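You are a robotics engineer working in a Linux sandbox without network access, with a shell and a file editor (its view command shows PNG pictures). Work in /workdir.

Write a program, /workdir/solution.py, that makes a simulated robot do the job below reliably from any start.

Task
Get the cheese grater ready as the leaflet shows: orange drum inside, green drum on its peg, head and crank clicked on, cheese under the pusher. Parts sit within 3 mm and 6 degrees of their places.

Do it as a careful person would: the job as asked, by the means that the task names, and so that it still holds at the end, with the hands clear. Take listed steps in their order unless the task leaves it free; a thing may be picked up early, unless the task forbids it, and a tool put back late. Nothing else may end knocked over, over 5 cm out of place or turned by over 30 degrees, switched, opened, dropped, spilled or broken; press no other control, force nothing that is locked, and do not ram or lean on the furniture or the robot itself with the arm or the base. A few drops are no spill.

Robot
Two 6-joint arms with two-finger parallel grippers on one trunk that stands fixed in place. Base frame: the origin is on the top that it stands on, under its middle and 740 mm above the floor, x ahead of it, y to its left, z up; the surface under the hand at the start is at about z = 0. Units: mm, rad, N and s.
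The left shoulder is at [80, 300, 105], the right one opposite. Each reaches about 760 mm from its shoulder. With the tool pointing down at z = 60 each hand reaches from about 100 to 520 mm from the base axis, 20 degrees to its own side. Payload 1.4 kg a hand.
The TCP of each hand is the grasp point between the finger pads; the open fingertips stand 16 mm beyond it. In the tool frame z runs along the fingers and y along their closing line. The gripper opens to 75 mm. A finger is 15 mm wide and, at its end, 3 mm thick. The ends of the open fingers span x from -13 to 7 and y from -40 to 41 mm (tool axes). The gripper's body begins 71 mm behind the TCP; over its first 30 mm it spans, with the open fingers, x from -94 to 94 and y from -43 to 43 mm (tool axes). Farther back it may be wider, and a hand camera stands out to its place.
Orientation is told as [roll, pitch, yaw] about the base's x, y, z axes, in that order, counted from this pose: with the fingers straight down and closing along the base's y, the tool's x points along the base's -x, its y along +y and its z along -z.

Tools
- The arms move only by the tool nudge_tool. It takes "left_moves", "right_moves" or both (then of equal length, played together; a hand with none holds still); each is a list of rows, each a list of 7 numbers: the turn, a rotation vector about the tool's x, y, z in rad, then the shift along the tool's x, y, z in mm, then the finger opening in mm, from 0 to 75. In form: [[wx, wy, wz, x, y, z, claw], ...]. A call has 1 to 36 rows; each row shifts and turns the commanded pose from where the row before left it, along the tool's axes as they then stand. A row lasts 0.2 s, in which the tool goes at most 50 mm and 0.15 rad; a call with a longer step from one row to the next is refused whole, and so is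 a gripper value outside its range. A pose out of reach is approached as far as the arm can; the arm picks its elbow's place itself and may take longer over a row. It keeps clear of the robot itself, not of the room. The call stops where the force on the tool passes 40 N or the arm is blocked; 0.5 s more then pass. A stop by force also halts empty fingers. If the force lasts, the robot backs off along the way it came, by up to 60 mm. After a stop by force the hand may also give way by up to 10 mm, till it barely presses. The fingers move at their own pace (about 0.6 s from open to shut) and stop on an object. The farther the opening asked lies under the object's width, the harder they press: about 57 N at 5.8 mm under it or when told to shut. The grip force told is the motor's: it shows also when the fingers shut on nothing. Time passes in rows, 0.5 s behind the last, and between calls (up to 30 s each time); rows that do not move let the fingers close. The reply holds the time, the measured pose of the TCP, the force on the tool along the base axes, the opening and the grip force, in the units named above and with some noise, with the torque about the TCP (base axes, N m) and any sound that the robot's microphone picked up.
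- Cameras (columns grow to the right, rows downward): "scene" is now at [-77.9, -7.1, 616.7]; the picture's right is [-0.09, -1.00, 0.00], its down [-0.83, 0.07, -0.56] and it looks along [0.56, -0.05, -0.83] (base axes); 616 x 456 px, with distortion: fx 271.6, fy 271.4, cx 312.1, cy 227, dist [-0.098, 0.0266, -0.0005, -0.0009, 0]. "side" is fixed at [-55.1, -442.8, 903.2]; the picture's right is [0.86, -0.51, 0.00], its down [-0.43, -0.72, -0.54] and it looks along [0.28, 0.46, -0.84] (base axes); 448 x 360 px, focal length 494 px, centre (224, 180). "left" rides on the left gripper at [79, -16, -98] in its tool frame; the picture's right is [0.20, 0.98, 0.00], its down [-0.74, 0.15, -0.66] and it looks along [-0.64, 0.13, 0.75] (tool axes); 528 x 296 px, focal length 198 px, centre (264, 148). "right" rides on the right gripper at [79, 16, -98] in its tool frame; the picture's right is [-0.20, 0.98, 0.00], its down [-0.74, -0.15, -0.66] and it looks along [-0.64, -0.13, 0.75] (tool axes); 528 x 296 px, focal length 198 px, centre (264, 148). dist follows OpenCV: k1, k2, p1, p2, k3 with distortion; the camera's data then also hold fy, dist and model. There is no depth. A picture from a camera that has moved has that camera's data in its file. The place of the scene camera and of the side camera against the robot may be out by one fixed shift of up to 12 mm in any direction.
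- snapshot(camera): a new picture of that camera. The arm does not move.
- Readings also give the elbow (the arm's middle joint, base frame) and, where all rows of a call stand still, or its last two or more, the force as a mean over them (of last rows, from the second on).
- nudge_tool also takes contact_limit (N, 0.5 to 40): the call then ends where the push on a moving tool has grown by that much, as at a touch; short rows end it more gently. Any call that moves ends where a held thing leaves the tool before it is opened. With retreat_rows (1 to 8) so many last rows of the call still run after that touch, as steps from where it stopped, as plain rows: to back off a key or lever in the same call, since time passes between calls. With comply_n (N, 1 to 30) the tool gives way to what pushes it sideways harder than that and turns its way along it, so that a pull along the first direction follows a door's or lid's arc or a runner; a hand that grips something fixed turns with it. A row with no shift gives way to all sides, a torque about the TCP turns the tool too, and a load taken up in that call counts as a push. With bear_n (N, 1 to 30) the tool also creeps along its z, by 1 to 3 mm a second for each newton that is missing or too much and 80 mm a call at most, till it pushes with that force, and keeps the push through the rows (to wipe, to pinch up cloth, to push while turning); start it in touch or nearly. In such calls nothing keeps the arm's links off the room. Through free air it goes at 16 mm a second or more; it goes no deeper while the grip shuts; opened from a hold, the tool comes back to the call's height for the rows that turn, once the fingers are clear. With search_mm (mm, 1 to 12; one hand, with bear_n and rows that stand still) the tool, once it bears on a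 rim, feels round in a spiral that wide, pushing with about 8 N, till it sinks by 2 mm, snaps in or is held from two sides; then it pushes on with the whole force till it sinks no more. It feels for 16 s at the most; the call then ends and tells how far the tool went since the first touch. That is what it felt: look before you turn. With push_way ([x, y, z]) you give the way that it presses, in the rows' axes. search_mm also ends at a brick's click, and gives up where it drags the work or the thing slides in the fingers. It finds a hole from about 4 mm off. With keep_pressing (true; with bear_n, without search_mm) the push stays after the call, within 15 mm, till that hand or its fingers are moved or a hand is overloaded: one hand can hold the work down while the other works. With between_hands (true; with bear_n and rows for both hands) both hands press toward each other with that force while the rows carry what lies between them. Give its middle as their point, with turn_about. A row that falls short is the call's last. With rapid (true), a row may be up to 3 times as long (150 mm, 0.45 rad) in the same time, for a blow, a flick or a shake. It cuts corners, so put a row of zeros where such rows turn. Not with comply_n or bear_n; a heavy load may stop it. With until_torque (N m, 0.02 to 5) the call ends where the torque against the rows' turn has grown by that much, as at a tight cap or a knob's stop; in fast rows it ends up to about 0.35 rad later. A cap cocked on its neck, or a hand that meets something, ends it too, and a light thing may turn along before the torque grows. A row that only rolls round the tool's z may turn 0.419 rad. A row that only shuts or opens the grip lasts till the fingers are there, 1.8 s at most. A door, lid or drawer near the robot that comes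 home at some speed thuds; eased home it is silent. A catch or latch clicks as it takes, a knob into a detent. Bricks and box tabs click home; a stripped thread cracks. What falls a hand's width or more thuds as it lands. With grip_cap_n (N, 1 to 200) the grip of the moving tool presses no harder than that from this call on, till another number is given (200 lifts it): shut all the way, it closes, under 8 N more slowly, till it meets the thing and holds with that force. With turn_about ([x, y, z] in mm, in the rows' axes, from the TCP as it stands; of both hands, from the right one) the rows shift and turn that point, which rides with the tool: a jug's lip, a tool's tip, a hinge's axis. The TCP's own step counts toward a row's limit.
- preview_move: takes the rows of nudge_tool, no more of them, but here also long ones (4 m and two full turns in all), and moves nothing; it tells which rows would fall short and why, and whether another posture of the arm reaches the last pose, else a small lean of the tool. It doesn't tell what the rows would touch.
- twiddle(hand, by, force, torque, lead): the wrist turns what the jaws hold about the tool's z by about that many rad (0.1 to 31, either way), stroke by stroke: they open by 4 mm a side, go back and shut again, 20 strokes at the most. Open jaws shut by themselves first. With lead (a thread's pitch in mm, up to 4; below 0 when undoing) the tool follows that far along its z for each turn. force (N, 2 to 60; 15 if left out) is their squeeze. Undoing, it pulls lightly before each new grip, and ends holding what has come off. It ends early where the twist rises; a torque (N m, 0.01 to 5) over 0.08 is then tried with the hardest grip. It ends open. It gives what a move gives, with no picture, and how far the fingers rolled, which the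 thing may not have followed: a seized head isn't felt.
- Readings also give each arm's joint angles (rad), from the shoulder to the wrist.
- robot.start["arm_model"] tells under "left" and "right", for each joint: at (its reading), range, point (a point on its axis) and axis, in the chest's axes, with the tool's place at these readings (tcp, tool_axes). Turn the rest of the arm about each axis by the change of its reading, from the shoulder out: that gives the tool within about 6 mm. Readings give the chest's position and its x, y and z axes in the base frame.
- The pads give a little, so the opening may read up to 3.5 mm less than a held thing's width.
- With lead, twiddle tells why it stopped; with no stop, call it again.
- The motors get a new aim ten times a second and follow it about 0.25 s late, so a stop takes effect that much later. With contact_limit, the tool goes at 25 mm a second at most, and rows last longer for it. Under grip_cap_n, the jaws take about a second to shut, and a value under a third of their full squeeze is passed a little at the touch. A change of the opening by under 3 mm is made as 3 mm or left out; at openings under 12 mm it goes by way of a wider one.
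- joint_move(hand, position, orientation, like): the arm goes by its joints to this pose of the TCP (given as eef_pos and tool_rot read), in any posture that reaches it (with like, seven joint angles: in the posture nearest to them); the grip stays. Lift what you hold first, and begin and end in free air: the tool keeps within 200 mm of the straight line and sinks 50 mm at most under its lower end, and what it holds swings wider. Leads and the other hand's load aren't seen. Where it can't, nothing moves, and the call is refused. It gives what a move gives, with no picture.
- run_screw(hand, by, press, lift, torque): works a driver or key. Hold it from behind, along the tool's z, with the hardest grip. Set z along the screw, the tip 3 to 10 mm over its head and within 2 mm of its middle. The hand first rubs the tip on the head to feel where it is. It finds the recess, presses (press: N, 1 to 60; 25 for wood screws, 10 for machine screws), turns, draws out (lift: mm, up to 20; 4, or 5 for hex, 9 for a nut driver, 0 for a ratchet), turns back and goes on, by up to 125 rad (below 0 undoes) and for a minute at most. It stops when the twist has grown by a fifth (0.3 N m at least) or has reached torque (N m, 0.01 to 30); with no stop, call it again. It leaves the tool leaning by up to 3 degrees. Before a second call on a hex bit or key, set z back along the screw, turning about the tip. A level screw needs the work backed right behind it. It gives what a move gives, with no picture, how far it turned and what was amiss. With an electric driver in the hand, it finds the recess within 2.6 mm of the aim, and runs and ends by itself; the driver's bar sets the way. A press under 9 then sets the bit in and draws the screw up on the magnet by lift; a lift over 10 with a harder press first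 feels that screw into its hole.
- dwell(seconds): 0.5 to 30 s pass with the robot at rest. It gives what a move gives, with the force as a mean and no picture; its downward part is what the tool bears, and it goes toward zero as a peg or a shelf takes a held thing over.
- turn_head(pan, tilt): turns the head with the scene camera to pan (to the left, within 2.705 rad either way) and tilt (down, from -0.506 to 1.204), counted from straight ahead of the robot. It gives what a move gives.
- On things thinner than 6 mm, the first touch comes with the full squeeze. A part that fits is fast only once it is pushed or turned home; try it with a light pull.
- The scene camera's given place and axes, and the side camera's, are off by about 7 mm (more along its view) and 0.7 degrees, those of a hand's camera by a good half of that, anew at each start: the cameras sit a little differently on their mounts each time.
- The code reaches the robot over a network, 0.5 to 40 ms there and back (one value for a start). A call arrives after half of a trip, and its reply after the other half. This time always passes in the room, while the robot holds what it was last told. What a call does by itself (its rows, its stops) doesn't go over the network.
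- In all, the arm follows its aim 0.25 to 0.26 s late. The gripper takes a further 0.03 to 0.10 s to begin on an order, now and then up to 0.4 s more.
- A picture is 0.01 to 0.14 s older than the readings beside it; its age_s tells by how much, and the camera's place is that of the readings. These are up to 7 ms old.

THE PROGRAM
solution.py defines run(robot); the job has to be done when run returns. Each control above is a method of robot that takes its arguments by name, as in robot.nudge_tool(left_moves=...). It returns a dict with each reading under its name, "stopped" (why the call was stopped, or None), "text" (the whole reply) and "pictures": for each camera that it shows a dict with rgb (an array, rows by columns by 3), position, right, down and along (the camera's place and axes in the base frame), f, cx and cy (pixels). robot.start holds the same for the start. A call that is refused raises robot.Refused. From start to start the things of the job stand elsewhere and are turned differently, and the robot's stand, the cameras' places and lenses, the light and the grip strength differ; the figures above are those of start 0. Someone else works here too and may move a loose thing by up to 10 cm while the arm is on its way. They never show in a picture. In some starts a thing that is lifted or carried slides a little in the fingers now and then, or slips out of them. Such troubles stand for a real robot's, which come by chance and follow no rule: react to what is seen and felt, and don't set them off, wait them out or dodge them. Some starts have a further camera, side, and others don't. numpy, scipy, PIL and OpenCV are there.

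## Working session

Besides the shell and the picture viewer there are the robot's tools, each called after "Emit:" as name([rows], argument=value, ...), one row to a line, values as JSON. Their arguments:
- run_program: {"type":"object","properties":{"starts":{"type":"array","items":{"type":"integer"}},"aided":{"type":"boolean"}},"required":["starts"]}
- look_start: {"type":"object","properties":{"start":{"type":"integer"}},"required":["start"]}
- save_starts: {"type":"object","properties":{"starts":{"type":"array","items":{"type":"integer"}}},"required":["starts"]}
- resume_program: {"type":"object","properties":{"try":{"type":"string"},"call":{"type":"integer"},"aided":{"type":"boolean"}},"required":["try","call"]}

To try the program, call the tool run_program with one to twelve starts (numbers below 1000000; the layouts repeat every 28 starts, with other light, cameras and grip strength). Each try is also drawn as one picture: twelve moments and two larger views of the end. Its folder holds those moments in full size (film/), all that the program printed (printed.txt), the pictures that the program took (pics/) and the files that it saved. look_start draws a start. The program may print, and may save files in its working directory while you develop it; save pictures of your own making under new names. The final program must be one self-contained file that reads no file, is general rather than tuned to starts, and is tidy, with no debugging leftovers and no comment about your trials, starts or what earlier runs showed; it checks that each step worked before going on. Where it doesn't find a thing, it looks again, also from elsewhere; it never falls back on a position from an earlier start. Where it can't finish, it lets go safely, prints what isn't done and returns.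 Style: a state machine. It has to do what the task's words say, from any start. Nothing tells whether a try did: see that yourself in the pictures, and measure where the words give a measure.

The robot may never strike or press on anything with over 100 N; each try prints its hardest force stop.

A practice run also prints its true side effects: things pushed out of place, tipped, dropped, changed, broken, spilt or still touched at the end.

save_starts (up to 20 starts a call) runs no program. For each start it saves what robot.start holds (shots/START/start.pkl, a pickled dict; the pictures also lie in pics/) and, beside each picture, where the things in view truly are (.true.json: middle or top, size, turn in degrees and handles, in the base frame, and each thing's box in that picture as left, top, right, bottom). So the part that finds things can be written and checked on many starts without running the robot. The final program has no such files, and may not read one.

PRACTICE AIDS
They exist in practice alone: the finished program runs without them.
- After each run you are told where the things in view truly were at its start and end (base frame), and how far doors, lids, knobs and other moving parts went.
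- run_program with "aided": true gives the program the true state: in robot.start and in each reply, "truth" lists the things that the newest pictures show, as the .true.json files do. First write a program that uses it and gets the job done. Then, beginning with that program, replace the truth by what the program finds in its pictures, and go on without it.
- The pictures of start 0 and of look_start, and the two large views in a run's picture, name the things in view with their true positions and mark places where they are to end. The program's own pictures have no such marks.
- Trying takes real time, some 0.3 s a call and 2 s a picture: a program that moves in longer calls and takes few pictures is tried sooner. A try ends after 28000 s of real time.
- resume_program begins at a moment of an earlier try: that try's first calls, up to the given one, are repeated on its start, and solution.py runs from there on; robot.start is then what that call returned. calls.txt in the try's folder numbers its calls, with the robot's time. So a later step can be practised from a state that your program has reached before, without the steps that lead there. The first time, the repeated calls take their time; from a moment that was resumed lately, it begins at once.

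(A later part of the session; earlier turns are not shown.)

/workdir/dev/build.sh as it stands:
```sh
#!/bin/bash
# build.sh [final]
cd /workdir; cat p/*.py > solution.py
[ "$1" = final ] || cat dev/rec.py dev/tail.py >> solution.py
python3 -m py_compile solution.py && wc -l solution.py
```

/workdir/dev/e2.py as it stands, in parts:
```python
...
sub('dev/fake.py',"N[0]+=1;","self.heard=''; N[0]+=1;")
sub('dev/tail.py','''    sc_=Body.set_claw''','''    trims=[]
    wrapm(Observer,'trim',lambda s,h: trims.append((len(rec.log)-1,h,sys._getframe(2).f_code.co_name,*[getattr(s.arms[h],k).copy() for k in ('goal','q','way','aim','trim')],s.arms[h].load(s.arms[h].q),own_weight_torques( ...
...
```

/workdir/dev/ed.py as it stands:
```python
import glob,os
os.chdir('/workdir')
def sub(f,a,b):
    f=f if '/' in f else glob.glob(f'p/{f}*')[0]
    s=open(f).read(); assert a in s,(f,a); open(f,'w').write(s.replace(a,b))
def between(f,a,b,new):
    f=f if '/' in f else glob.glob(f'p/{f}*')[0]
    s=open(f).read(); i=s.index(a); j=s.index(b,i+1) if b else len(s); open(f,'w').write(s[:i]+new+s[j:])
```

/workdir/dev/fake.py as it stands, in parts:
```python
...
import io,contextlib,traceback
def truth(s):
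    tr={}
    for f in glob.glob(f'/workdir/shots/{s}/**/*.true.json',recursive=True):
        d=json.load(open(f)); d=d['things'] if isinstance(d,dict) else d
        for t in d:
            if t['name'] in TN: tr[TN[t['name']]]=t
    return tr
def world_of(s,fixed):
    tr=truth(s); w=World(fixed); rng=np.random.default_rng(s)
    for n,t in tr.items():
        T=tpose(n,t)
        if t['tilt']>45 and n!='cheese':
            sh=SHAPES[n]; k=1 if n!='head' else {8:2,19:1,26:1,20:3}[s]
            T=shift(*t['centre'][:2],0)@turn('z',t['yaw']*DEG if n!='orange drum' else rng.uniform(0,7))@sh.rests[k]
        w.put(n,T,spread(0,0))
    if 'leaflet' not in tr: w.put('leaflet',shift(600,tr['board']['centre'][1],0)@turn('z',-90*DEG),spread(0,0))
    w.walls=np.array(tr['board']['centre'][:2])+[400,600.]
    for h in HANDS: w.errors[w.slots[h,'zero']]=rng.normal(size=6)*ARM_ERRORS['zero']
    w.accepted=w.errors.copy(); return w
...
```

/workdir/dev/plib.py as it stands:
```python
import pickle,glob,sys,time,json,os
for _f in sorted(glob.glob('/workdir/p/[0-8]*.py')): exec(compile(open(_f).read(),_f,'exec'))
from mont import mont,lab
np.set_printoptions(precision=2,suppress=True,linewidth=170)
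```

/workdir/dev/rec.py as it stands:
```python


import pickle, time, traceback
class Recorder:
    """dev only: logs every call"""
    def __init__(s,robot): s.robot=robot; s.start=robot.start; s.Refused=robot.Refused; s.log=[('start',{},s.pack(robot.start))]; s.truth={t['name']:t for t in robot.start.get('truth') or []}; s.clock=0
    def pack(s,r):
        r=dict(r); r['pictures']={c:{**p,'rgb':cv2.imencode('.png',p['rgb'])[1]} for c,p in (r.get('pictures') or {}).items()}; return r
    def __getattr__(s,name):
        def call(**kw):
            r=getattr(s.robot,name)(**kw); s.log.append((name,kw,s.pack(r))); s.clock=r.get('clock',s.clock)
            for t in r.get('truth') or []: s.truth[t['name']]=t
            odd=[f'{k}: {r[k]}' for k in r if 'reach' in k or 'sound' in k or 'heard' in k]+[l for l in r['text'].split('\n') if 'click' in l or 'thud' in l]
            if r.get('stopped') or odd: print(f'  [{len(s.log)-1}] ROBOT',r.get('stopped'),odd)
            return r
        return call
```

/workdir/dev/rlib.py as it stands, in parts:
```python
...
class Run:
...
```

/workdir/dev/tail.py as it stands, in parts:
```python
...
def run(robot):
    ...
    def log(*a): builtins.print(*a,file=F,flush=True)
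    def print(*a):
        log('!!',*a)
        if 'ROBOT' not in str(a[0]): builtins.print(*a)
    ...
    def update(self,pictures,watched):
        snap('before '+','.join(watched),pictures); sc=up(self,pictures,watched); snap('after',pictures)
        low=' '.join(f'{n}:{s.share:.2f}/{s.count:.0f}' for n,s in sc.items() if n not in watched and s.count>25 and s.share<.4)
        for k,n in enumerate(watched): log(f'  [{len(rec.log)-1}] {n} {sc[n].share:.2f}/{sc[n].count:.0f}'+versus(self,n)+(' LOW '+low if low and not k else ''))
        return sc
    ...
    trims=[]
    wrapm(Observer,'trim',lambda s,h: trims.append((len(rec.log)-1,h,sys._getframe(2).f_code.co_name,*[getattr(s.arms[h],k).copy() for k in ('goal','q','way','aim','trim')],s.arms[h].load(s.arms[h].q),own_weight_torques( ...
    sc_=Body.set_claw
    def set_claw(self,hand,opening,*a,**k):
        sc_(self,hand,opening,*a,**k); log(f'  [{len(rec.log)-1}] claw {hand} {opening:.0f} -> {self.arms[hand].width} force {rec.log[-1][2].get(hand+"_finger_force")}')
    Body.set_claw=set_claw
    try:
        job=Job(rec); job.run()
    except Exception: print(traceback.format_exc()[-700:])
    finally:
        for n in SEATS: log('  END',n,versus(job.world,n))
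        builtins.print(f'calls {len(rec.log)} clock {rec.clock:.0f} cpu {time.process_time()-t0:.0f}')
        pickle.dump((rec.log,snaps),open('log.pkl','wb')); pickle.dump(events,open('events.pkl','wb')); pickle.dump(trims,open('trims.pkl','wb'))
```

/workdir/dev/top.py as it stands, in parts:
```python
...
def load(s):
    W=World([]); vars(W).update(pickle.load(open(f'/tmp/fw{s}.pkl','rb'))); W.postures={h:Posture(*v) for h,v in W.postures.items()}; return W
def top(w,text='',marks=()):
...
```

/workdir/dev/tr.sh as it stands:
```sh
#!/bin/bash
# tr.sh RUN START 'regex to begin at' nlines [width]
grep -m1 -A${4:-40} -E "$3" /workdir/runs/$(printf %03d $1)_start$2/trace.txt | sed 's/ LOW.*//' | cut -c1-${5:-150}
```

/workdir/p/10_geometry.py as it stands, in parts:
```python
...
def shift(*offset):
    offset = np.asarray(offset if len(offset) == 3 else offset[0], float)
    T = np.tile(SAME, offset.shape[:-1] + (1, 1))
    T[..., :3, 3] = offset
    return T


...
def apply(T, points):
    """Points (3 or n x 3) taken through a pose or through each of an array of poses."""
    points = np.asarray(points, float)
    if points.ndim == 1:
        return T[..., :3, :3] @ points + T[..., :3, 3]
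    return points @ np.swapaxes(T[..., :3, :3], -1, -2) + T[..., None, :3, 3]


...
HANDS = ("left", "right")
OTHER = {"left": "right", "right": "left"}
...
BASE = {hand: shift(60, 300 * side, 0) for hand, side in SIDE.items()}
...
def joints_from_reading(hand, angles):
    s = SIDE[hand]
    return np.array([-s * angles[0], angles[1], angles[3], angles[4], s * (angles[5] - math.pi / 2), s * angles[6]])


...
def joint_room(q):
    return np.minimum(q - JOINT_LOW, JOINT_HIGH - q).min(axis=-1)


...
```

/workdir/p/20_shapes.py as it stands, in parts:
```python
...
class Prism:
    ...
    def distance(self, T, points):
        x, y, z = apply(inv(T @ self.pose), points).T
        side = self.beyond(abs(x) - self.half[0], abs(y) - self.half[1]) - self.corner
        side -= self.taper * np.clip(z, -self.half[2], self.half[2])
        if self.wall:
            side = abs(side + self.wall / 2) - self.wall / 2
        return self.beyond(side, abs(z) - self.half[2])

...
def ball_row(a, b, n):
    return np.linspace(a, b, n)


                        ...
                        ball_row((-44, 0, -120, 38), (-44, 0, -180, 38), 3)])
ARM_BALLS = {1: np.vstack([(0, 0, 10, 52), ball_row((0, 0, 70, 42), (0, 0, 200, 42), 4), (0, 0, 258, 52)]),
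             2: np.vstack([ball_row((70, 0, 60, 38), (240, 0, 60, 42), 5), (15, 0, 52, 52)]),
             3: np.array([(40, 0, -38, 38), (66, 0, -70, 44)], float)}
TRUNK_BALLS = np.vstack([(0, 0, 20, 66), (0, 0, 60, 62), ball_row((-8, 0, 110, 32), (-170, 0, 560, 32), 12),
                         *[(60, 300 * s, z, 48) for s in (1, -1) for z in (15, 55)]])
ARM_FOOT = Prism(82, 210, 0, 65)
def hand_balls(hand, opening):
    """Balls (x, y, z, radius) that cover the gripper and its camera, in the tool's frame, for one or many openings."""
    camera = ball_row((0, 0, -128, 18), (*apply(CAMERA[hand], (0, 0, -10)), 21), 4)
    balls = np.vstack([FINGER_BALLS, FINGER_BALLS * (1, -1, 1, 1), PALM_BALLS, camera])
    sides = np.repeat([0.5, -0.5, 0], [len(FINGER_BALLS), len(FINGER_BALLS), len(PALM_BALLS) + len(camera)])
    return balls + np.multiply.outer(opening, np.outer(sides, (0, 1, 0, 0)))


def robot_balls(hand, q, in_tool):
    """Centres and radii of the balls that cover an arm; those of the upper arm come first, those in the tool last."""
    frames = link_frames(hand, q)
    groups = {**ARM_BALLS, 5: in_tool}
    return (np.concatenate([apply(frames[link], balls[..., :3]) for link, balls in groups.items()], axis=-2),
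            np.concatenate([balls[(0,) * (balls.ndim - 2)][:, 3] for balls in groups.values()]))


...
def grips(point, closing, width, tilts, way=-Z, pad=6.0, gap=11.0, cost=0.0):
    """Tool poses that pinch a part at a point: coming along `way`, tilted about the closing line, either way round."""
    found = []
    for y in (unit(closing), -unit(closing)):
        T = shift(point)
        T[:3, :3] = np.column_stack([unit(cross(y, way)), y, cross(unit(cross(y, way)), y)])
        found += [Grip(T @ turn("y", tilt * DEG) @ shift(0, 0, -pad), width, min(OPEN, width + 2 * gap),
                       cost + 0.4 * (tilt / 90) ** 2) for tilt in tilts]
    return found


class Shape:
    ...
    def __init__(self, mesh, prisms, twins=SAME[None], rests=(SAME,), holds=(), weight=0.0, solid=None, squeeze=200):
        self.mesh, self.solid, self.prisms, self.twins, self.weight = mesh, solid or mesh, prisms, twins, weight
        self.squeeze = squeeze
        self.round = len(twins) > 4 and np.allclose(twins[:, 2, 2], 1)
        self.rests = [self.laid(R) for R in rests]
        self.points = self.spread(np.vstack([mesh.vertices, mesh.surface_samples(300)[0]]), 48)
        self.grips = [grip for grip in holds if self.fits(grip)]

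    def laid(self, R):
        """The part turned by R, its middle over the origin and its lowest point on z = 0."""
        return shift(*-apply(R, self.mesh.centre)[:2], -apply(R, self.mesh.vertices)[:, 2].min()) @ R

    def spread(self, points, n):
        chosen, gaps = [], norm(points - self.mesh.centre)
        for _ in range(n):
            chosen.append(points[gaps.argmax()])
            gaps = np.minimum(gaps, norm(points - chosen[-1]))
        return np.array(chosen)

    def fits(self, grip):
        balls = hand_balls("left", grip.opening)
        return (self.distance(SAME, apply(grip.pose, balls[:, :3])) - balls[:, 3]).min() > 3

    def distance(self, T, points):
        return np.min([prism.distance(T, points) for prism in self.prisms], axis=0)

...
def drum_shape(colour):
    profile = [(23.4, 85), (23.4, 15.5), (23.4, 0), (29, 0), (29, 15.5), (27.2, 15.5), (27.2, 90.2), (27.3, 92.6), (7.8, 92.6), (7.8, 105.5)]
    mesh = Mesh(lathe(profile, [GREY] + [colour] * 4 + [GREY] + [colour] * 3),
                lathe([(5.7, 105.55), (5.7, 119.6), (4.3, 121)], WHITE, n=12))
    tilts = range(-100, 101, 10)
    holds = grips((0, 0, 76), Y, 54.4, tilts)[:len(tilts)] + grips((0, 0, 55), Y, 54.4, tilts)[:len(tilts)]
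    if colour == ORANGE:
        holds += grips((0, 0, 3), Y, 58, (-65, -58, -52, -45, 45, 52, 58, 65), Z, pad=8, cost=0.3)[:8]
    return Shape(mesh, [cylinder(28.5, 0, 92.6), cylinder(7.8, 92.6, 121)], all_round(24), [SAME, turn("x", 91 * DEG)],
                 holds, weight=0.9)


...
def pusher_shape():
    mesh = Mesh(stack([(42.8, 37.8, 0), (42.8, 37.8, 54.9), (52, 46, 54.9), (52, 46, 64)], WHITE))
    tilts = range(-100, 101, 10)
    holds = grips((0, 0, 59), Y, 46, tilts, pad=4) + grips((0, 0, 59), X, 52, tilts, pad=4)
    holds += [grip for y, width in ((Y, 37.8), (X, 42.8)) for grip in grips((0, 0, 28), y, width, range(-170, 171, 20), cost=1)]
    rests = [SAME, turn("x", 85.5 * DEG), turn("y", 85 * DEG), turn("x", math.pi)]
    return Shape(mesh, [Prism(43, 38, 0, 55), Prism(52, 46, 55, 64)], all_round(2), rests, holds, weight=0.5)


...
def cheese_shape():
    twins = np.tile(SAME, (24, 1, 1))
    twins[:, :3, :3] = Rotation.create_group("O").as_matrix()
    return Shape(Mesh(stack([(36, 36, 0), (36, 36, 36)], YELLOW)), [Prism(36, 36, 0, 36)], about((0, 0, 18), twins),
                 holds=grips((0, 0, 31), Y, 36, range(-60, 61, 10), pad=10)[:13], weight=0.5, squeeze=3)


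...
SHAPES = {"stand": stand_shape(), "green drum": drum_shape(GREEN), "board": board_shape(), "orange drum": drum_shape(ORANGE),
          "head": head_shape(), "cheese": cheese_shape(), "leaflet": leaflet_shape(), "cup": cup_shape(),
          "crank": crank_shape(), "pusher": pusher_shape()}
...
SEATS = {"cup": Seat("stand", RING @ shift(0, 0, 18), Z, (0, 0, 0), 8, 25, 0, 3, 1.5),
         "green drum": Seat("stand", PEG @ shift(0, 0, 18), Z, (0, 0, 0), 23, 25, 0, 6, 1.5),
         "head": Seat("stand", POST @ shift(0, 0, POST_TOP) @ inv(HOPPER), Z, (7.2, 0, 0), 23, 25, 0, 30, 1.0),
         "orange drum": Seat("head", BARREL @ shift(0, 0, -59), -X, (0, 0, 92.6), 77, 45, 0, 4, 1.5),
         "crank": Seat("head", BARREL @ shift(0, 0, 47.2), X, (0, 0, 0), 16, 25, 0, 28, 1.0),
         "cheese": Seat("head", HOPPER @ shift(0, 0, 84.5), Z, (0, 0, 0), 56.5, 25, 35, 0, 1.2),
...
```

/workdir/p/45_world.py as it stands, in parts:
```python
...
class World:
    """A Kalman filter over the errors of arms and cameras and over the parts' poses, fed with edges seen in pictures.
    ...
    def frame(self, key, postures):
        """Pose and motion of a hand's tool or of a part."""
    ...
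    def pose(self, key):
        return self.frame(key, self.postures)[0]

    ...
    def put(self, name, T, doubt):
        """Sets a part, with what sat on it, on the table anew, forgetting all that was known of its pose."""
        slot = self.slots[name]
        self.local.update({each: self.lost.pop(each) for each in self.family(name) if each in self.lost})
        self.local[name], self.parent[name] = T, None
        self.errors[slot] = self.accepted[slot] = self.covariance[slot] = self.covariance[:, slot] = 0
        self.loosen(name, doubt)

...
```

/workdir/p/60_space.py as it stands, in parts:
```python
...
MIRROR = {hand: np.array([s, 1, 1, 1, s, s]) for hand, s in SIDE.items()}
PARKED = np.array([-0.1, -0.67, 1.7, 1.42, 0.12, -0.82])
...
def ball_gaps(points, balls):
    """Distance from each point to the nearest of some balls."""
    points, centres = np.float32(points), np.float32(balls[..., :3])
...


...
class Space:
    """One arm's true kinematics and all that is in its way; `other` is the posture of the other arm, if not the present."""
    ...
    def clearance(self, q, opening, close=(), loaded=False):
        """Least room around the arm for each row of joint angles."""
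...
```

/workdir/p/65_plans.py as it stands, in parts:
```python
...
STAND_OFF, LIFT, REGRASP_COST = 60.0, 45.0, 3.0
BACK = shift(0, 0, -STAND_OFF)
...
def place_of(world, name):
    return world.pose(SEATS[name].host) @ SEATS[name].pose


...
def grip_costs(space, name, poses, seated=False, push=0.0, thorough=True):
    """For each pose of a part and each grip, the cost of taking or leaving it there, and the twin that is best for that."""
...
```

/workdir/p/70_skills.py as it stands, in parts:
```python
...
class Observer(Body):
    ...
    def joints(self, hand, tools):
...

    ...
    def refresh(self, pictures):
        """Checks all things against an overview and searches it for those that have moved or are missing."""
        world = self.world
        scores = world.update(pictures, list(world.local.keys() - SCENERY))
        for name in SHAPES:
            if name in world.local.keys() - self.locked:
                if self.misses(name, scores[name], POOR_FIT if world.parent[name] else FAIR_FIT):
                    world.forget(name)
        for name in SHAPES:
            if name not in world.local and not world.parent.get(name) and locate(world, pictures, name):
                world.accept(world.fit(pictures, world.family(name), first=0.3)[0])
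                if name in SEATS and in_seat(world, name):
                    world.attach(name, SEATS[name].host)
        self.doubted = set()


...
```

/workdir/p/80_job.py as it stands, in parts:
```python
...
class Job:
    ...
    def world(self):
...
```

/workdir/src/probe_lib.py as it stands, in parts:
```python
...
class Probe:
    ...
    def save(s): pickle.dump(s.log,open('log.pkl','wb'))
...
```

```bash
cd /workdir/dev; grep -n "pickle.dump" *.py *.sh | grep "w{" | cut -c1-200; python3 - <<'E'
from top import *
import __main__
for k,v in list(vars(plib).items()): setattr(__main__,k,v) if not k.startswith('__') else 0
for s in (9,2,12,16,8,19,20):
    d=pickle.load(open(f'w{s}.pkl','rb')); w=d
    if isinstance(d,dict): w=World([]); vars(w).update(d)
    n='pusher' if s in (9,2,12,16) else 'head'
    T=w.frame(n,{})[0]; print(s,n,T[:3,3],'z',T[:3,2],'x',T[:3,0],truth(s)[n]['centre'],truth(s)[n]['yaw'])
for s in (13,17,26,27): t=truth(s)['pusher']; print(s,t['centre'],t['yaw'],t['tilt'],t['foot_top_z'])
E
```

```text
e3.py:4:sub('dev/fake.py',"    return f'{s} {time","    pickle.dump({**vars(j.world),'postures':{h:tuple(p) for h,p in j.world.postures.items()}},open(f'/tmp/fw{s}.pkl','wb'))\n    return f'{s} {time"
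fake.py:45:    pickle.dump({**vars(j.world),'postures':{h:tuple(p) for h,p in j.world.postures.items()}},open(f'/tmp/fw{s}.pkl','wb'))
t.py:8:    pickle.dump(w,open(f'w{s}.pkl','wb')); sc=w.fit(P,list(w.local),3)[1]
t_find.py:8:    pickle.dump(w,open(f'w{s}.pkl','wb')); sc=w.fit(P,list(w.local),3)[1]
9 pusher [164.21 247.33  19.35] z [-0.46  0.88  0.08] x [-0.89 -0.46  0.01] [145.0, 270.0, 21.0] -153.0
2 pusher [172.69  53.72  19.06] z [-0.99 -0.12  0.07] x [ 0.12 -0.99 -0.03] [135.0, 46.0, 21.0] -83.0
12 pusher [398.66 460.34  17.24] z [0.3  0.95 0.08] x [-0.95  0.3  -0.02] [410.0, 485.0, 21.0] 163.0
16 pusher [333.65 251.14  17.56] z [0.33 0.94 0.08] x [-0.94  0.33 -0.02] [343.0, 276.0, 21.0] 161.0
8 head [466.67 138.97  41.5 ] z [0.98 0.18 0.01] x [-0.01 -0.01  1.  ] [537.0, 148.0, 43.0] 116.0
19 head [202.8  234.13  44.46] z [-0.01  1.    0.  ] x [ 0.  0. -1.] [211.0, 302.0, 43.0] -7.0
20 head [171.52 125.6   22.8 ] z [-0.99  0.06  0.16] x [ 0.06  1.   -0.  ] [102.0, 128.0, 34.0] 87.0
13 [416.0, 279.0, 21.0] -3.0 85 [-4.0, 47.0]
17 [139.0, 144.0, 24.0] 42.0 85 [-4.0, 53.0]
26 [535.0, 232.0, 21.0] -56.0 85 [-4.0, 47.0]
27 [304.0, 223.0, 21.0] 24.0 85 [-4.0, 47.0]
```

```bash
cd /workdir/dev; python3 - <<'E'
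from top import *
import __main__
for k,v in list(vars(plib).items()): setattr(__main__,k,v) if not k.startswith('__') else 0
R={}
for f in glob.glob('w[0-9]*.pkl'):
    s=int(f[1:-4]); w=pickle.load(open(f,'rb')); tr=truth(s)
    for n in SEATS:
        if n in w.local and n in tr and tr[n]['tilt']>20: R[s,n]=w.frame(n,{})[0][:3,:3]
    print(s,w.walls-tr['board']['centre'][:2],end='; ')
pickle.dump(R,open('lying.pkl','wb')); print(sorted(R))
E
cat > e5.py <<'E'
from ed import *
sub('dev/fake.py',"        w.put(n,T,spread(0,0))","""        if (s,n) in LY:
            T=np.eye(4); T[:3,:3]=LY[s,n]; T=shift(*t['centre'][:2],0)@SHAPES[n].laid(T)
            if t['centre'][2]-apply(T,SHAPES[n].mesh.centre)[2]>6: T[2,3]+=12
        w.put(n,T,spread(0,0))""")
sub('dev/fake.py',"def truth(s)","LY=pickle.load(open('/workdir/dev/lying.pkl','rb'))\ndef truth(s)")
E
python3 e5.py; OMP_NUM_THREADS=1 python3 fake.py 0 2 8 9 12 14 16 17 19 20; python3 top.py 9 20
```

```text
12 [391. 613.]; 0 [406. 585.]; 16 [401. 627.]; 8 [401. 595.]; 7 [405. 627.]; 4 [403. 607.]; 19 [391. 611.]; 14 [403. 611.]; 9 [407. 635.]; 1 [406. 640.]; 24 [403. 601.]; 2 [419. 581.]; 20 [408. 604.]; [(0, 'cheese'), (0, 'orange drum'), (1, 'cheese'), (2, 'pusher'), (8, 'head'), (9, 'orange drum'), (9, 'pusher'), (12, 'pusher'), (14, 'orange drum'), (16, 'orange drum'), (16, 'pusher'), (19, 'head'), (20, 'head')]
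0 21s [194, 1796] sta~R4 cupR0 greR0 heaL1 oraL4 cra~R9 craR7 cheL4 pus~L4 pusL0 The grater is ready.
2 37s [243, 2389] hea~R1 cup~L0 sta~R2 cupL0 greR0 heaR1 ora~R6 oraL1 craR3 cheR3 pus~R10 pus~R4 pusR0 The grater is ready.
8 36s [225, 2259] cup~R0 pus~R0 sta~R1 cupR0 greR0 hea~L9 heaR2 ora~R6 oraL2 craR4 cheR3 pusR0 The grater is ready.
9 16s [159, 1591] sta~R4 cupL0 greR0 heaL1 oraL2 craR4 cheR3 choose: no way to grip and place the pusher
Not done: pusher
12 34s [231, 2088] hea~L0 cup~L0 sta~R2 cupL0 greR0 heaL1 ora~L8 ora~L5 oraL2 craR5 cheR3 pus~L5 pusL1 The grater is ready.
14 23s [198, 1914] hea~R0 sta~R2 cupL0 greR0 heaR1 oraL1 cra~R9 craR7 cheR3 pusL1 The grater is ready.
16 23s [191, 1921] cup~L0 sta~R3 cupL0 greR0 heaL2 oraL4 craR5 cheR3 pusL2 The grater is ready.
17 30s [200, 2028] cupL0 greR0 heaR1 ora~R10 ora~R6 oraL1 craR5 cheR4 pus~R8 pusR3 The grater is ready.
19 39s [224, 2206] cup~R0 sta~R1 cupR0 greR0 hea~L14 heaL5 ora~R7 oraL2 cra~R9 craR7 cheR3 pusL0 The grater is ready.
20 23s [186, 1807] sta~R1 cupL0 greR0 heaL6 ora~L6 oraL3 craR3 cheR4 pusL0 The grater is ready.
```

```bash
cd /workdir/dev; cat > why.py <<'E'
from top import *
def why(w,name,seated=False,n=8):
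    sh=SHAPES[name]; T=place_of(w,name) if seated else w.pose(name); rows=[]
    for h in HANDS:
        sp=Space(w,h,PARKED*MIRROR[OTHER[h]]); c,_=grip_costs(sp,name,T[None],seated=seated)
        for k,g in enumerate(sh.grips):
            for tw in sh.twins:
                t=T@tw@g.pose
                if t[2,2]>.2: continue
                q=sp.joints(np.array([t,t@BACK,shift(0,0,LIFT)@t])); jr=joint_room(q)
                cl=sp.clearance(q,g.opening,('board',name))
                rows.append((min(jr.min()*100,cl.min()),h,k,t[:3,2],jr,cl,c[0,k]))
    for r in sorted(rows,key=lambda r:-r[0])[:n]: print(*r[1:])
if __name__=='__main__': why(load(sys.argv[1]),sys.argv[2])
E
python3 why.py 9 pusher
```

```text
right 122 [-0.33  0.62 -0.71] [0.76 0.85 0.63] [-5.59 30.5   5.48] inf
right 140 [-0.33  0.62 -0.71] [0.76 0.85 0.63] [-5.59 30.5   5.48] inf
left 134 [-0.2   0.36 -0.91] [0.45 0.2  0.24] [-13.25   3.25  -4.88] inf
left 152 [-0.2   0.36 -0.91] [0.45 0.2  0.24] [-13.25   3.25  -4.88] inf
left 133 [-0.05  0.07 -1.  ] [0.49 0.26 0.31] [-22.08  -0.56  -7.28] inf
left 151 [-0.05  0.07 -1.  ] [0.49 0.26 0.31] [-22.08  -0.56  -7.28] inf
left 132 [ 0.11 -0.24 -0.96] [0.38 0.23 0.33] [-21.08 -22.64 -13.25] inf
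left 150 [ 0.11 -0.24 -0.96] [0.38 0.23 0.33] [-21.08 -22.64 -13.25] inf
```

```bash
cd /workdir/dev; cat > e6.py <<'E'
from ed import *
sub('20','''    holds += [grip for y, width in ((Y, 37.8), (X, 42.8)) for grip in grips((0, 0, 28), y, width, range(-170, 171, 20), cost=1)]
''','''    for y, width, way in ((X, 42.8, Y), (Y, 37.8, X), (Z, 64, Y)):
        holds += grips((0, 0, 32), y, width, range(-180, 180, 15), way, gap=7, cost=1)
''')
sub('20','''    holds = grips((0, 0, 59), Y, 46, tilts, pad=4) + grips((0, 0, 59), X, 52, tilts, pad=4)
''','''    holds = grips((0, 0, 59), Y, 46, tilts, pad=4) + grips((0, 0, 59), X, 52, tilts, pad=4)
''')
sub('20','cost + 0.4 * (tilt / 90) ** 2)','cost + 0.4 * min(1, (tilt / 90) ** 2))')
sub('20','''        self.grips = [grip for grip in holds if self.fits(grip)]
''','''        self.grips = []
        for grip in filter(self.fits, holds):
            if all(abs(twins @ grip.pose - other.pose).max((1, 2)).min() > 0.01 for other in self.grips):
                self.grips.append(grip)
''')
sub('20','''    holds = grips((0, 0, 76), Y, 54.4, tilts)[:len(tilts)] + grips((0, 0, 55), Y, 54.4, tilts)[:len(tilts)]''','''    holds = grips((0, 0, 76), Y, 54.4, tilts) + grips((0, 0, 55), Y, 54.4, tilts)''')
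sub('20','pad=8, cost=0.3)[:8]','pad=8, cost=0.3)')
sub('20','pad=10)[:13]','pad=10)')
sub('20','np.vstack([(0, 0, 10, 52), ball_row((0, 0, 70, 42)','np.vstack([(0, -12, 5, 42), (0, 12, 5, 42), ball_row((0, 0, 60, 42)')
E
python3 e6.py; python3 why.py 9 pusher;  python3 -c "
from plib import *
print({n:len(s.grips) for n,s in SHAPES.items()})"; OMP_NUM_THREADS=1 python3 fake.py 9 27
```

```text
left 72 [-0.48 -0.17 -0.86] [0.41 0.17 0.2 ] [11.13 37.36 11.73] 4.902217323848545
left 71 [-0.28 -0.06 -0.96] [0.47 0.22 0.26] [12.38 21.3   6.49] 6.35937023977286
left 70 [-0.05  0.07 -1.  ] [0.48 0.24 0.29] [-3.09  1.83 -3.32] inf
left 46 [-0.27  0.5  -0.82] [0.4  0.15 0.19] [-12.85   7.43  -8.49] inf
right 53 [-0.36  0.67 -0.65] [0.88 0.85 0.76] [-16.2   28.97   6.39] inf
left 41 [-0.13  0.22 -0.97] [0.45 0.2  0.23] [-12.34  -3.83 -16.71] inf
left 45 [-0.17  0.29 -0.94] [0.47 0.22 0.25] [-17.19  -0.44  -6.38] inf
left 44 [-0.05  0.07 -1.  ] [0.48 0.25 0.3 ] [-17.47   1.92  -5.2 ] inf
{'stand': 24, 'green drum': 42, 'board': 0, 'orange drum': 50, 'head': 139, 'cheese': 13, 'leaflet': 0, 'cup': 8, 'crank': 93, 'pusher': 94}
9 19s [186, 1838] sta~R4 cupL0 greR0 heaL1 oraL2 craR4 cheR3 pus~L15 pusL3 The grater is ready.
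27 42s [249, 2333] ora~R1 cup~L0 sta~R3 cupL0 greR0 hea~L4 heaR1 ora~R6 oraL2 cra~R9 craR7 cheR2 pus~L8 pusL1 The grater is ready.
```

```bash
cd /workdir
dev/build.sh
```

```text
2063 solution.py
```

Emit:
run_program(starts=[0,8,9,5,20,17], aided=true)

```text
start 0: the program ran to its end; ended at 772 s after 500 calls; force stops 0; side effects: none; picture: runs/022_start0/film.png
truly, at the start (base frame, mm): grater stand middle [312.0, -101.0, 66.0], turned -89.0 degrees; catch cup middle [372.0, 94.0, 41.0], turned -171.0 degrees; coarse drum middle [111.0, 163.0, 28.0], turned -92.0 degrees; fine drum middle [411.0, -242.0, 73.0], turned -91.0 degrees; cheddar cube middle [153.0, -139.0, 18.0], turned -12.0 degrees; food pusher middle [365.0, 246.0, 44.0], turned 110.0 degrees; grater head middle [270.0, 95.0, 83.0], turned -89.0 degrees; grater crank middle [204.0, -303.0, 35.0], turned -27.0 degrees; short beech board middle [332.0, -101.0, 6.0], turned -89.0 degrees; cheese grater leaflet middle [613.0, -153.0, 133.0], turned -88.0 degrees
truly, at the end (base frame, mm): grater stand middle [312.0, -77.0, 66.0], turned -95.0 degrees; catch cup middle [282.0, -26.0, 59.0], turned 170.0 degrees; coarse drum middle [275.0, -108.0, 155.0], turned -5.0 degrees; fine drum middle [363.0, -116.0, 91.0], turned -61.0 degrees; food pusher middle [274.0, -114.0, 250.0], turned 86.0 degrees; grater head middle [275.0, -107.0, 168.0], turned -94.0 degrees; grater crank middle [267.0, -177.0, 124.0], turned 172.0 degrees; short beech board middle [332.0, -101.0, 6.0], turned -89.0 degrees
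The grater is ready.
calls 501 clock 772 cpu 114

start 8: the program ran to its end; ended at 215 s after 78 calls; force stops 0; side effects: none; picture: runs/022_start8/film.png
truly, at the start (base frame, mm): grater stand middle [223.0, -158.0, 66.0], turned 91.0 degrees; catch cup middle [353.0, 28.0, 41.0], turned -92.0 degrees; coarse drum middle [270.0, 176.0, 73.0], turned 160.0 degrees; fine drum middle [334.0, -338.0, 73.0], turned -102.0 degrees; cheddar cube middle [289.0, -538.0, 25.0], turned -140.0 degrees; food pusher middle [244.0, 67.0, 44.0], turned -79.0 degrees; grater head middle [537.0, 148.0, 43.0], turned 116.0 degrees; grater crank middle [228.0, -343.0, 35.0], turned -65.0 degrees; cheese grater leaflet middle [547.0, -178.0, 133.0], turned -91.0 degrees; short beech board middle [277.0, -159.0, 6.0], turned -92.0 degrees
truly, at the end (base frame, mm): grater stand middle [223.0, -158.0, 66.0], turned 91.0 degrees; catch cup middle [469.0, -485.0, 29.0], turned 177.0 degrees; coarse drum middle [270.0, 176.0, 73.0], turned 160.0 degrees; fine drum middle [334.0, -338.0, 73.0], turned -102.0 degrees; cheddar cube middle [289.0, -538.0, 25.0], turned -140.0 degrees; food pusher middle [244.0, 67.0, 44.0], turned -79.0 degrees; grater head middle [537.0, 148.0, 43.0], turned 116.0 degrees; grater crank middle [228.0, -343.0, 35.0], turned -65.0 degrees; short beech board middle [277.0, -159.0, 6.0], turned -92.0 degrees; cheese grater leaflet middle [547.0, -178.0, 133.0], turned -91.0 degrees
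set_aside: stopped in row 28 (right hand): the held thing left the tool; the commanded pose is now the measured one
Traceback (most recent call last):
  File "solution.py", line 2058, in run
    job=Job(rec); job.run()
                  ~~~~~~~^^
  File "solution.py", line 1822, in run
    state = state()
  File "solution.py", line 2022, in g
    pre(self,*a,**k); return f(self,*a,**k)
                             ~^^^^^^^^^^^^^
  File "solution.py", line 1852, in survey
    self.worker.refresh(pictures)
    ~~~~~~~~~~~~~~~~~~~^^^^^^^^^^
  File "solution.py", line 1620, in refresh
    if self.misses(name, scores[name], POOR_FIT if world.parent[name] else FAIR_FIT):
                         ~~~~~~^^^^^^
KeyError: 'leaflet'

calls 79 clock 215 cpu 48

start 9: the program ran to its end; ended at 632 s after 355 calls; force stops 0; side effects: none; picture: runs/022_start9/film.png
truly, at the start (base frame, mm): grater stand middle [204.0, -89.0, 64.0], turned -4.0 degrees; catch cup middle [401.0, 147.0, 41.0], turned -90.0 degrees; coarse drum middle [324.0, 402.0, 28.0], turned 171.0 degrees; fine drum middle [373.0, -205.0, 73.0], turned -26.0 degrees; cheddar cube middle [413.0, -322.0, 30.0], turned 63.0 degrees; food pusher middle [145.0, 270.0, 21.0], turned -153.0 degrees; grater head middle [271.0, 154.0, 83.0], turned -90.0 degrees; grater crank middle [257.0, -363.0, 35.0], turned -118.0 degrees; short beech board middle [331.0, -43.0, 6.0], turned -90.0 degrees; cheese grater leaflet middle [589.0, 21.0, 133.0], turned -92.0 degrees
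truly, at the end (base frame, mm): grater stand middle [324.0, -29.0, 66.0], turned -103.0 degrees; catch cup middle [302.0, 26.0, 59.0], turned -153.0 degrees; coarse drum middle [282.0, -55.0, 156.0], turned -12.0 degrees; fine drum middle [368.0, -75.0, 91.0], turned -11.0 degrees; cheddar cube middle [434.0, -270.0, 30.0], turned 58.0 degrees; food pusher middle [145.0, 270.0, 21.0], turned -153.0 degrees; grater head middle [282.0, -54.0, 168.0], turned -102.0 degrees; grater crank middle [267.0, -122.0, 123.0], turned 112.0 degrees; short beech board middle [331.0, -43.0, 6.0], turned -90.0 degrees
take: the cheese is not where it was
Traceback (most recent call last):
  File "solution.py", line 2058, in run
    job=Job(rec); job.run()
                  ~~~~~~~^^
  File "solution.py", line 1822, in run
    state = state()
  File "solution.py", line 2022, in g
    pre(self,*a,**k); return f(self,*a,**k)
                             ~^^^^^^^^^^^^^
  File "solution.py", line 1852, in survey
    self.worker.refresh(pictures)
    ~~~~~~~~~~~~~~~~~~~^^^^^^^^^^
  File "solution.py", line 1620, in refresh
    if self.misses(name, scores[name], POOR_FIT if world.parent[name] else FAIR_FIT):
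                         ~~~~~~^^^^^^
KeyError: 'leaflet'

calls 356 clock 632 cpu 97

start 5: the program ran to its end; ended at 650 s after 347 calls; force stops 0; side effects: none; picture: runs/022_start5/film.png
truly, at the start (base frame, mm): grater stand middle [206.0, -83.0, 64.0], turned 0.0 degrees; catch cup middle [383.0, 127.0, 41.0], turned -89.0 degrees; coarse drum middle [199.0, 221.0, 73.0], turned -74.0 degrees; fine drum middle [351.0, -219.0, 73.0], turned 89.0 degrees; cheddar cube middle [254.0, -398.0, 30.0], turned 25.0 degrees; food pusher middle [343.0, 272.0, 44.0], turned 32.0 degrees; grater head middle [277.0, 80.0, 83.0], turned -86.0 degrees; grater crank middle [192.0, -257.0, 35.0], turned -9.0 degrees; short beech board middle [317.0, -64.0, 6.0], turned -89.0 degrees; cheese grater leaflet middle [602.0, -88.0, 133.0], turned -87.0 degrees
truly, at the end (base frame, mm): grater stand middle [298.0, -25.0, 66.0], turned -103.0 degrees; catch cup middle [274.0, 29.0, 59.0], turned -98.0 degrees; coarse drum middle [266.0, 164.0, 39.0], turned -93.0 degrees; fine drum middle [341.0, -72.0, 91.0], turned 119.0 degrees; cheddar cube middle [254.0, -398.0, 30.0], turned 25.0 degrees; food pusher middle [343.0, 272.0, 44.0], turned 32.0 degrees; grater head middle [256.0, -50.0, 168.0], turned -102.0 degrees; grater crank middle [192.0, -258.0, 35.0], turned -9.0 degrees; short beech board middle [317.0, -64.0, 6.0], turned -89.0 degrees
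fit: no free way for the left arm
take: stopped in row 6 (left hand): the held thing left the tool; the commanded pose is now the measured one
Traceback (most recent call last):
  File "solution.py", line 2058, in run
    job=Job(rec); job.run()
                  ~~~~~~~^^
  File "solution.py", line 1822, in run
    state = state()
  File "solution.py", line 2022, in g
    pre(self,*a,**k); return f(self,*a,**k)
                             ~^^^^^^^^^^^^^
  File "solution.py", line 1852, in survey
    self.worker.refresh(pictures)
    ~~~~~~~~~~~~~~~~~~~^^^^^^^^^^
  File "solution.py", line 1620, in refresh
    if self.misses(name, scores[name], POOR_FIT if world.parent[name] else FAIR_FIT):
                         ~~~~~~^^^^^^
KeyError: 'leaflet'

calls 348 clock 650 cpu 107

start 20: the program ran to its end; ended at 309 s after 166 calls; force stops 0; side effects: none; picture: runs/022_start20/film.png
truly, at the start (base frame, mm): grater stand middle [217.0, -74.0, 64.0], turned -99.0 degrees; catch cup middle [398.0, 181.0, 41.0], turned 78.0 degrees; coarse drum middle [369.0, 339.0, 73.0], turned -149.0 degrees; fine drum middle [407.0, -177.0, 73.0], turned 161.0 degrees; cheddar cube middle [176.0, -233.0, 25.0], turned -44.0 degrees; food pusher middle [446.0, 322.0, 44.0], turned 98.0 degrees; grater head middle [102.0, 128.0, 34.0], turned 87.0 degrees; grater crank middle [262.0, -365.0, 35.0], turned 50.0 degrees; short beech board middle [330.0, -18.0, 6.0], turned -89.0 degrees; cheese grater leaflet middle [616.0, -29.0, 133.0], turned -92.0 degrees
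truly, at the end (base frame, mm): grater stand middle [310.0, -28.0, 66.0], turned -103.0 degrees; catch cup middle [287.0, 27.0, 59.0], turned 43.0 degrees; coarse drum middle [369.0, 339.0, 73.0], turned -149.0 degrees; fine drum middle [352.0, -74.0, 91.0], turned 176.0 degrees; cheddar cube middle [176.0, -233.0, 25.0], turned -44.0 degrees; food pusher middle [446.0, 322.0, 44.0], turned 98.0 degrees; grater head middle [102.0, 128.0, 34.0], turned 86.0 degrees; grater crank middle [262.0, -365.0, 35.0], turned 50.0 degrees; short beech board middle [330.0, -18.0, 6.0], turned -89.0 degrees
take: the fingers do not get round the head
Traceback (most recent call last):
  File "solution.py", line 2058, in run
    job=Job(rec); job.run()
                  ~~~~~~~^^
  File "solution.py", line 1822, in run
    state = state()
  File "solution.py", line 2022, in g
    pre(self,*a,**k); return f(self,*a,**k)
                             ~^^^^^^^^^^^^^
  File "solution.py", line 1852, in survey
    self.worker.refresh(pictures)
    ~~~~~~~~~~~~~~~~~~~^^^^^^^^^^
  File "solution.py", line 1620, in refresh
    if self.misses(name, scores[name], POOR_FIT if world.parent[name] else FAIR_FIT):
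                         ~~~~~~^^^^^^
KeyError: 'leaflet'

calls 167 clock 309 cpu 61

start 17: the program ran to its end; ended at 481 s after 290 calls; force stops 0; side effects: none; picture: runs/022_start17/film.png
truly, at the start (base frame, mm): grater stand middle [315.0, -25.0, 66.0], turned -90.0 degrees; catch cup middle [399.0, 151.0, 41.0], turned -45.0 degrees; coarse drum middle [228.0, 295.0, 73.0], turned 103.0 degrees; fine drum middle [396.0, -187.0, 73.0], turned 6.0 degrees; cheddar cube middle [434.0, -300.0, 30.0], turned 165.0 degrees; food pusher middle [139.0, 144.0, 24.0], turned 42.0 degrees; grater head middle [275.0, 172.0, 83.0], turned -90.0 degrees; grater crank middle [252.0, -297.0, 35.0], turned 12.0 degrees; cheese grater leaflet middle [612.0, 99.0, 133.0], turned -89.0 degrees; short beech board middle [335.0, -25.0, 6.0], turned -90.0 degrees
truly, at the end (base frame, mm): grater stand middle [315.0, -25.0, 66.0], turned -90.0 degrees; catch cup middle [280.0, 23.0, 59.0], turned -112.0 degrees; coarse drum middle [392.0, 445.0, 28.0], turned -129.0 degrees; fine drum middle [369.0, -60.0, 91.0], turned 36.0 degrees; cheddar cube middle [434.0, -300.0, 30.0], turned 165.0 degrees; food pusher middle [139.0, 144.0, 24.0], turned 42.0 degrees; grater head middle [280.0, -58.0, 168.0], turned -89.0 degrees; grater crank middle [252.0, -297.0, 35.0], turned 12.0 degrees; short beech board middle [335.0, -25.0, 6.0], turned -90.0 degrees
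take: the orange drum is not where it was
fit: stopped in row 7 (left hand): the held thing left the tool; the commanded pose is now the measured one
Traceback (most recent call last):
  File "solution.py", line 2058, in run
    job=Job(rec); job.run()
                  ~~~~~~~^^
  File "solution.py", line 1822, in run
    state = state()
  File "solution.py", line 2022, in g
    pre(self,*a,**k); return f(self,*a,**k)
                             ~^^^^^^^^^^^^^
  File "solution.py", line 1852, in survey
    self.worker.refresh(pictures)
    ~~~~~~~~~~~~~~~~~~~^^^^^^^^^^
  File "solution.py", line 1620, in refresh
    if self.misses(name, scores[name], POOR_FIT if world.parent[name] else FAIR_FIT):
                         ~~~~~~^^^^^^
KeyError: 'leaflet'

calls 291 clock 481 cpu 83
```

```bash
cd /workdir/dev; python3 - <<'E'
from ed import *
sub('70','if name in world.local.keys() - self.locked:','if name in world.local.keys() - self.locked - {"leaflet"}:')
sub('dev/tail.py',"print(traceback.format_exc()[-700:])","log(traceback.format_exc()); print(traceback.format_exc()[-200:])")
E
cd ..; tail -7 runs/022_start0/trace.txt; for s in 8 5 20 17; do echo == $s; grep -v "END" runs/022_start$s/trace.txt | sed 's/ LOW.*//' | grep -B7 -A1 -E "^!! (take|fit|set_aside)" | cut -c1-190; done
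```

```text
  END cup  aside(0.3 -0.2 -0.0) out -0.2 ang 0.3 TRUE(1.1 -0.2 0.0) err(-0.5 -0.8 1.7) dyaw 0.0 tilt 0.2/0
  END green drum  aside(1.2 0.2 -0.0) out -0.2 ang 0.1 TRUE(1.2 0.7 0.5) err(0.2 -1.6 0.9) dyaw 0.0 tilt 0.2/0
  END head  aside(0.0 1.0 0.0) out -0.4 ang 1.4 TRUE(1.0 -0.3 0.1) err(-0.0 -0.6 1.4) dyaw -0.1 tilt 1.1/1
  END orange drum  aside(-0.6 0.0 -0.5) out 0.0 ang 0.7 TRUE(0.1 0.5 -1.7) err(-0.7 -0.9 2.2) dyaw 0.0 tilt 90.0/90
  END crank  aside(-0.1 0.0 0.0) out 0.9 ang 4.1 TRUE(-3.1 0.0 -1.1) err(0.2 -1.4 2.2) dyaw 8.1 tilt 89.7/90
  END cheese  aside(-0.6 1.9 0.0) out 0.1 ang 0.4 TRUE(0.5 3.2 0.0) err(-0.6 -2.5 1.4) dyaw -9.0 tilt 1.5/92
  END pusher  aside(-0.3 -0.7 -0.0) out -1.7 ang 2.9 TRUE(-0.5 0.2 0.0) err(-0.1 -1.6 -0.5) dyaw 0.1 tilt 1.9/2
== 8
TAKE [33] t=78 cpu=37 cup right seated=False cost 0.1 w4 at(42.1 -1.6 50.7) z(0.1 0.3 -1.0)->(0.3 -0.1 -1.0) (350.8 30.3 12.5)->(410.0 -570.0 0.0)
  [35] cup 0.88/236 err(-1.7 2.5 0.4) dyaw 0.0 tilt 0.5/0
  [37] cup 0.85/289 err(-1.5 2.6 0.6) dyaw 0.0 tilt 0.5/0
  [38] claw right 0 -> 4.8 force 52.1
  [40] cup 0.89/273 err(-1.7 2.4 1.3) dyaw 0.0 tilt 2.5/2
SET_ASIDE [40] t=119 cpu=39
!!   [41] ROBOT stopped in row 28 (right hand): the held thing left the tool; the commanded pose is now the measured one ['heard: thud', 'heard: thud']
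!! set_aside: stopped in row 28 (right hand): the held thing left the tool; the commanded pose is now the measured one
RECOVER [41] t=126 cpu=39
== 5
  [256] orange drum 0.61/216 err(-0.6 0.8 0.6) dyaw 0.0 tilt 92.2/92
  [258] orange drum 0.75/257 err(-2.1 1.1 2.8) dyaw 0.0 tilt 89.4/92
  [260] orange drum 0.72/278 err(-2.1 1.1 2.6) dyaw 0.0 tilt 89.6/92
  [262] orange drum 0.68/276 err(-2.2 1.0 2.6) dyaw 0.0 tilt 89.7/92
  [264] claw left 0 -> 56.2 force 50.1
  [266] orange drum 0.73/245 err(-1.0 0.6 3.1) dyaw 0.0 tilt 90.0/92
FIT [266] t=485 cpu=81
!! fit: no free way for the left arm
RECOVER [266] t=485 cpu=88
--
  [301] orange drum 0.74/219 err(-0.6 2.4 1.8) dyaw 0.0 tilt 90.8/91
  [303] orange drum 0.71/219 err(-0.7 2.5 1.7) dyaw 0.0 tilt 90.9/91
  [305] orange drum 0.65/265 err(0.4 5.2 -1.2) dyaw 0.0 tilt 94.0/91
  [307] orange drum 0.69/246 err(0.3 4.3 -1.1) dyaw 0.0 tilt 93.6/91
  [309] orange drum 0.59/282 err(0.2 4.0 -0.7) dyaw 0.0 tilt 93.3/91
  [310] claw left 0 -> 57.0 force 50.1
!!   [311] ROBOT stopped in row 6 (left hand): the held thing left the tool; the commanded pose is now the measured one []
!! take: stopped in row 6 (left hand): the held thing left the tool; the commanded pose is now the measured one
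RECOVER [311] t=569 cpu=99
== 20
!!   [124] ROBOT None ["left hand out of reach, approached as far as the arm can: row 4 (row 4: the arm would meet the robot's body; short by 9.0 mm and 0.0 rad)"]
  [125] head 0.91/158 err(0.1 1.4 1.8) dyaw -0.1 tilt 81.0/81
!!   [126] ROBOT None ["left hand out of reach, approached as far as the arm can: row 1 (row 1: the arm would meet the robot's body; short by 24.0 mm and 0.017 rad)"]
  [127] head 0.91/157 err(0.1 1.4 1.9) dyaw -0.1 tilt 81.0/81
!!   [128] ROBOT None ["left hand out of reach, approached as far as the arm can: row 1 (row 1: the arm would meet the robot's body; short by 24.0 mm and 0.035 rad)"]
  [129] head 0.92/159 err(0.1 1.4 1.9) dyaw -0.0 tilt 80.9/81
!!   [130] ROBOT None ["left hand out of reach, approached as far as the arm can: row 1 (row 1: the arm would meet the robot's body; short by 26.0 mm and 0.052 rad)"]
!! take: the fingers do not get round the head
RECOVER [130] t=231 cpu=53
== 17
CHOOSE [169] t=295 cpu=55
TAKE [169] t=295 cpu=59 orange drum left seated=False cost 9.0 w54 at(-2.1 0.0 60.6) z(0.3 0.2 -0.9)->(0.3 0.1 -0.9) (228.4 299.6 14.2)->(410.0 405.0 0.0)
  [172] orange drum 0.66/250 err(0.8 4.2 1.7) dyaw 0.0 tilt 0.4/0
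  [174] orange drum 0.75/332 err(0.6 4.3 1.7) dyaw 0.0 tilt 0.3/0
  [175] claw left 0 -> 52.8 force 58.1
  [177] orange drum 0.30/333 err(1.3 5.2 25.6) dyaw 0.0 tilt 0.5/0
  [181] orange drum 0.32/358 err(1.1 5.0 25.7) dyaw 0.0 tilt 0.6/0
!! take: the orange drum is not where it was
RECOVER [181] t=315 cpu=62
--
  [246] orange drum 0.73/222 err(-0.2 4.5 1.5) dyaw 0.0 tilt 91.9/92
  [248] orange drum 0.65/257 err(-0.2 4.6 1.2) dyaw 0.0 tilt 92.1/92
  [250] orange drum 0.71/258 err(-0.2 4.7 1.2) dyaw 0.0 tilt 92.3/92
  [251] claw left 0 -> 55.8 force 58.0
  [253] orange drum 0.70/252 err(0.6 5.3 1.5) dyaw 0.0 tilt 93.3/92
FIT [253] t=402 cpu=76
!!   [254] ROBOT stopped in row 7 (left hand): the held thing left the tool; the commanded pose is now the measured one []
!! fit: stopped in row 7 (left hand): the held thing left the tool; the commanded pose is now the measured one
RECOVER [254] t=405 cpu=76
```

```bash
cd /workdir/dev; ./tr.sh 22 20 'TAKE.*head' 3 220; ./tr.sh 22 5 'TAKE.*orange drum left' 0 220;  cat > t.py <<'E'
from rlib import *
R=Run(22,20); r=R.log[124][2]; q=joints_from_reading('left',r['left_joint angles']); print(q,r['left_eef_pos'],r['left_grip_width'])
c,rad=robot_balls('left',q,hand_balls('left',r['left_grip_width'])); n0=sum(map(len,ARM_BALLS.values()))
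g=ARM_FOOT.distance(BASE['left'],c)-rad; k=np.argsort(g[8:])[:3]+8; print('foot',k-n0,g[k],c[k])
g=ball_gaps(c,TRUNK_BALLS[:14])-rad; k=np.argsort(g)[:3]; print('trunk',k-n0,g[k],c[k],rad[k])
g=ball_gaps(c[n0:],np.c_[c,rad][:10])-rad[n0:]; k=np.argsort(g)[:3]; print('own',k,g[k],c[n0:][k])
print('minx',c[8:][np.argsort((c[8:,0]-rad[8:]))[:3]])
E
python3 t.py; python3 rlib.py 22 20 125; python3 - <<'E'
from PIL import Image
import glob
f=sorted(glob.glob('/workdir/runs/022_start20/film/*.png')); print([x[-9:] for x in f])
a=Image.open('/workdir/dev/v.png'); b=Image.open(f[9]); c=Image.new('RGB',(a.width+640,max(400,a.height))); c.paste(a); c.paste(b,(a.width,0)); c.save('/workdir/dev/v.png')
E
```

```text
TAKE [120] t=217 cpu=52 head left seated=True cost 6.9 w51 at(7.2 -2.0 120.3) z(0.0 -0.0 -1.0)->(1.0 -0.2 -0.2) (171.7 126.0 24.6)->(270.2 -49.8 98.7)
  [123] head 0.91/132 err(0.1 1.5 1.7) dyaw -0.2 tilt 81.1/81
!!   [124] ROBOT None ["left hand out of reach, approached as far as the arm can: row 4 (row 4: the arm would meet the robot's body; short by 9.0 mm and 0.0 rad)"]
  [125] head 0.91/158 err(0.1 1.4 1.8) dyaw -0.1 tilt 81.0/81
TAKE [253] t=459 cpu=78 orange drum left seated=True cost 5.7 w58 at(-5.7 0.0 -2.7) z(0.7 -0.2 -0.7)->(-0.2 -0.7 -0.7) (253.6 -176.5 43.4)->(270.0 9.5 158.0)
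[-1.83 -0.42  2.34  1.25 -0.02 -1.37] [61.4, 147.2, 77.4] 74.9
foot [28 29 30] [6.3  6.67 8.26] [[ 61.28 187.12  64.75]
 [ 67.37 186.74  64.69]
 [ 56.65 187.07  71.79]]
trunk [-1 19 15] [21.95 45.69 46.66] [[  2.03  80.51 245.92]
 [  8.16  99.92 125.17]
 [ 20.77 103.42 111.19]] [44.   11.89  8.59]
own [50 49 55] [32.94 34.28 35.73] [[ 62.97 194.82 128.04]
 [ 46.7  195.82 128.19]
 [ 62.07 196.89 145.13]]
minx [[  2.03  80.51 245.92]
 [-17.45 119.35 162.05]
 [-15.62 149.28 163.07]]
['00_0s.png', '1_19s.png', '2_37s.png', '3_59s.png', '4_79s.png', '_119s.png', '_143s.png', '_172s.png', '_204s.png', '_242s.png', '_288s.png', '_309s.png']
```

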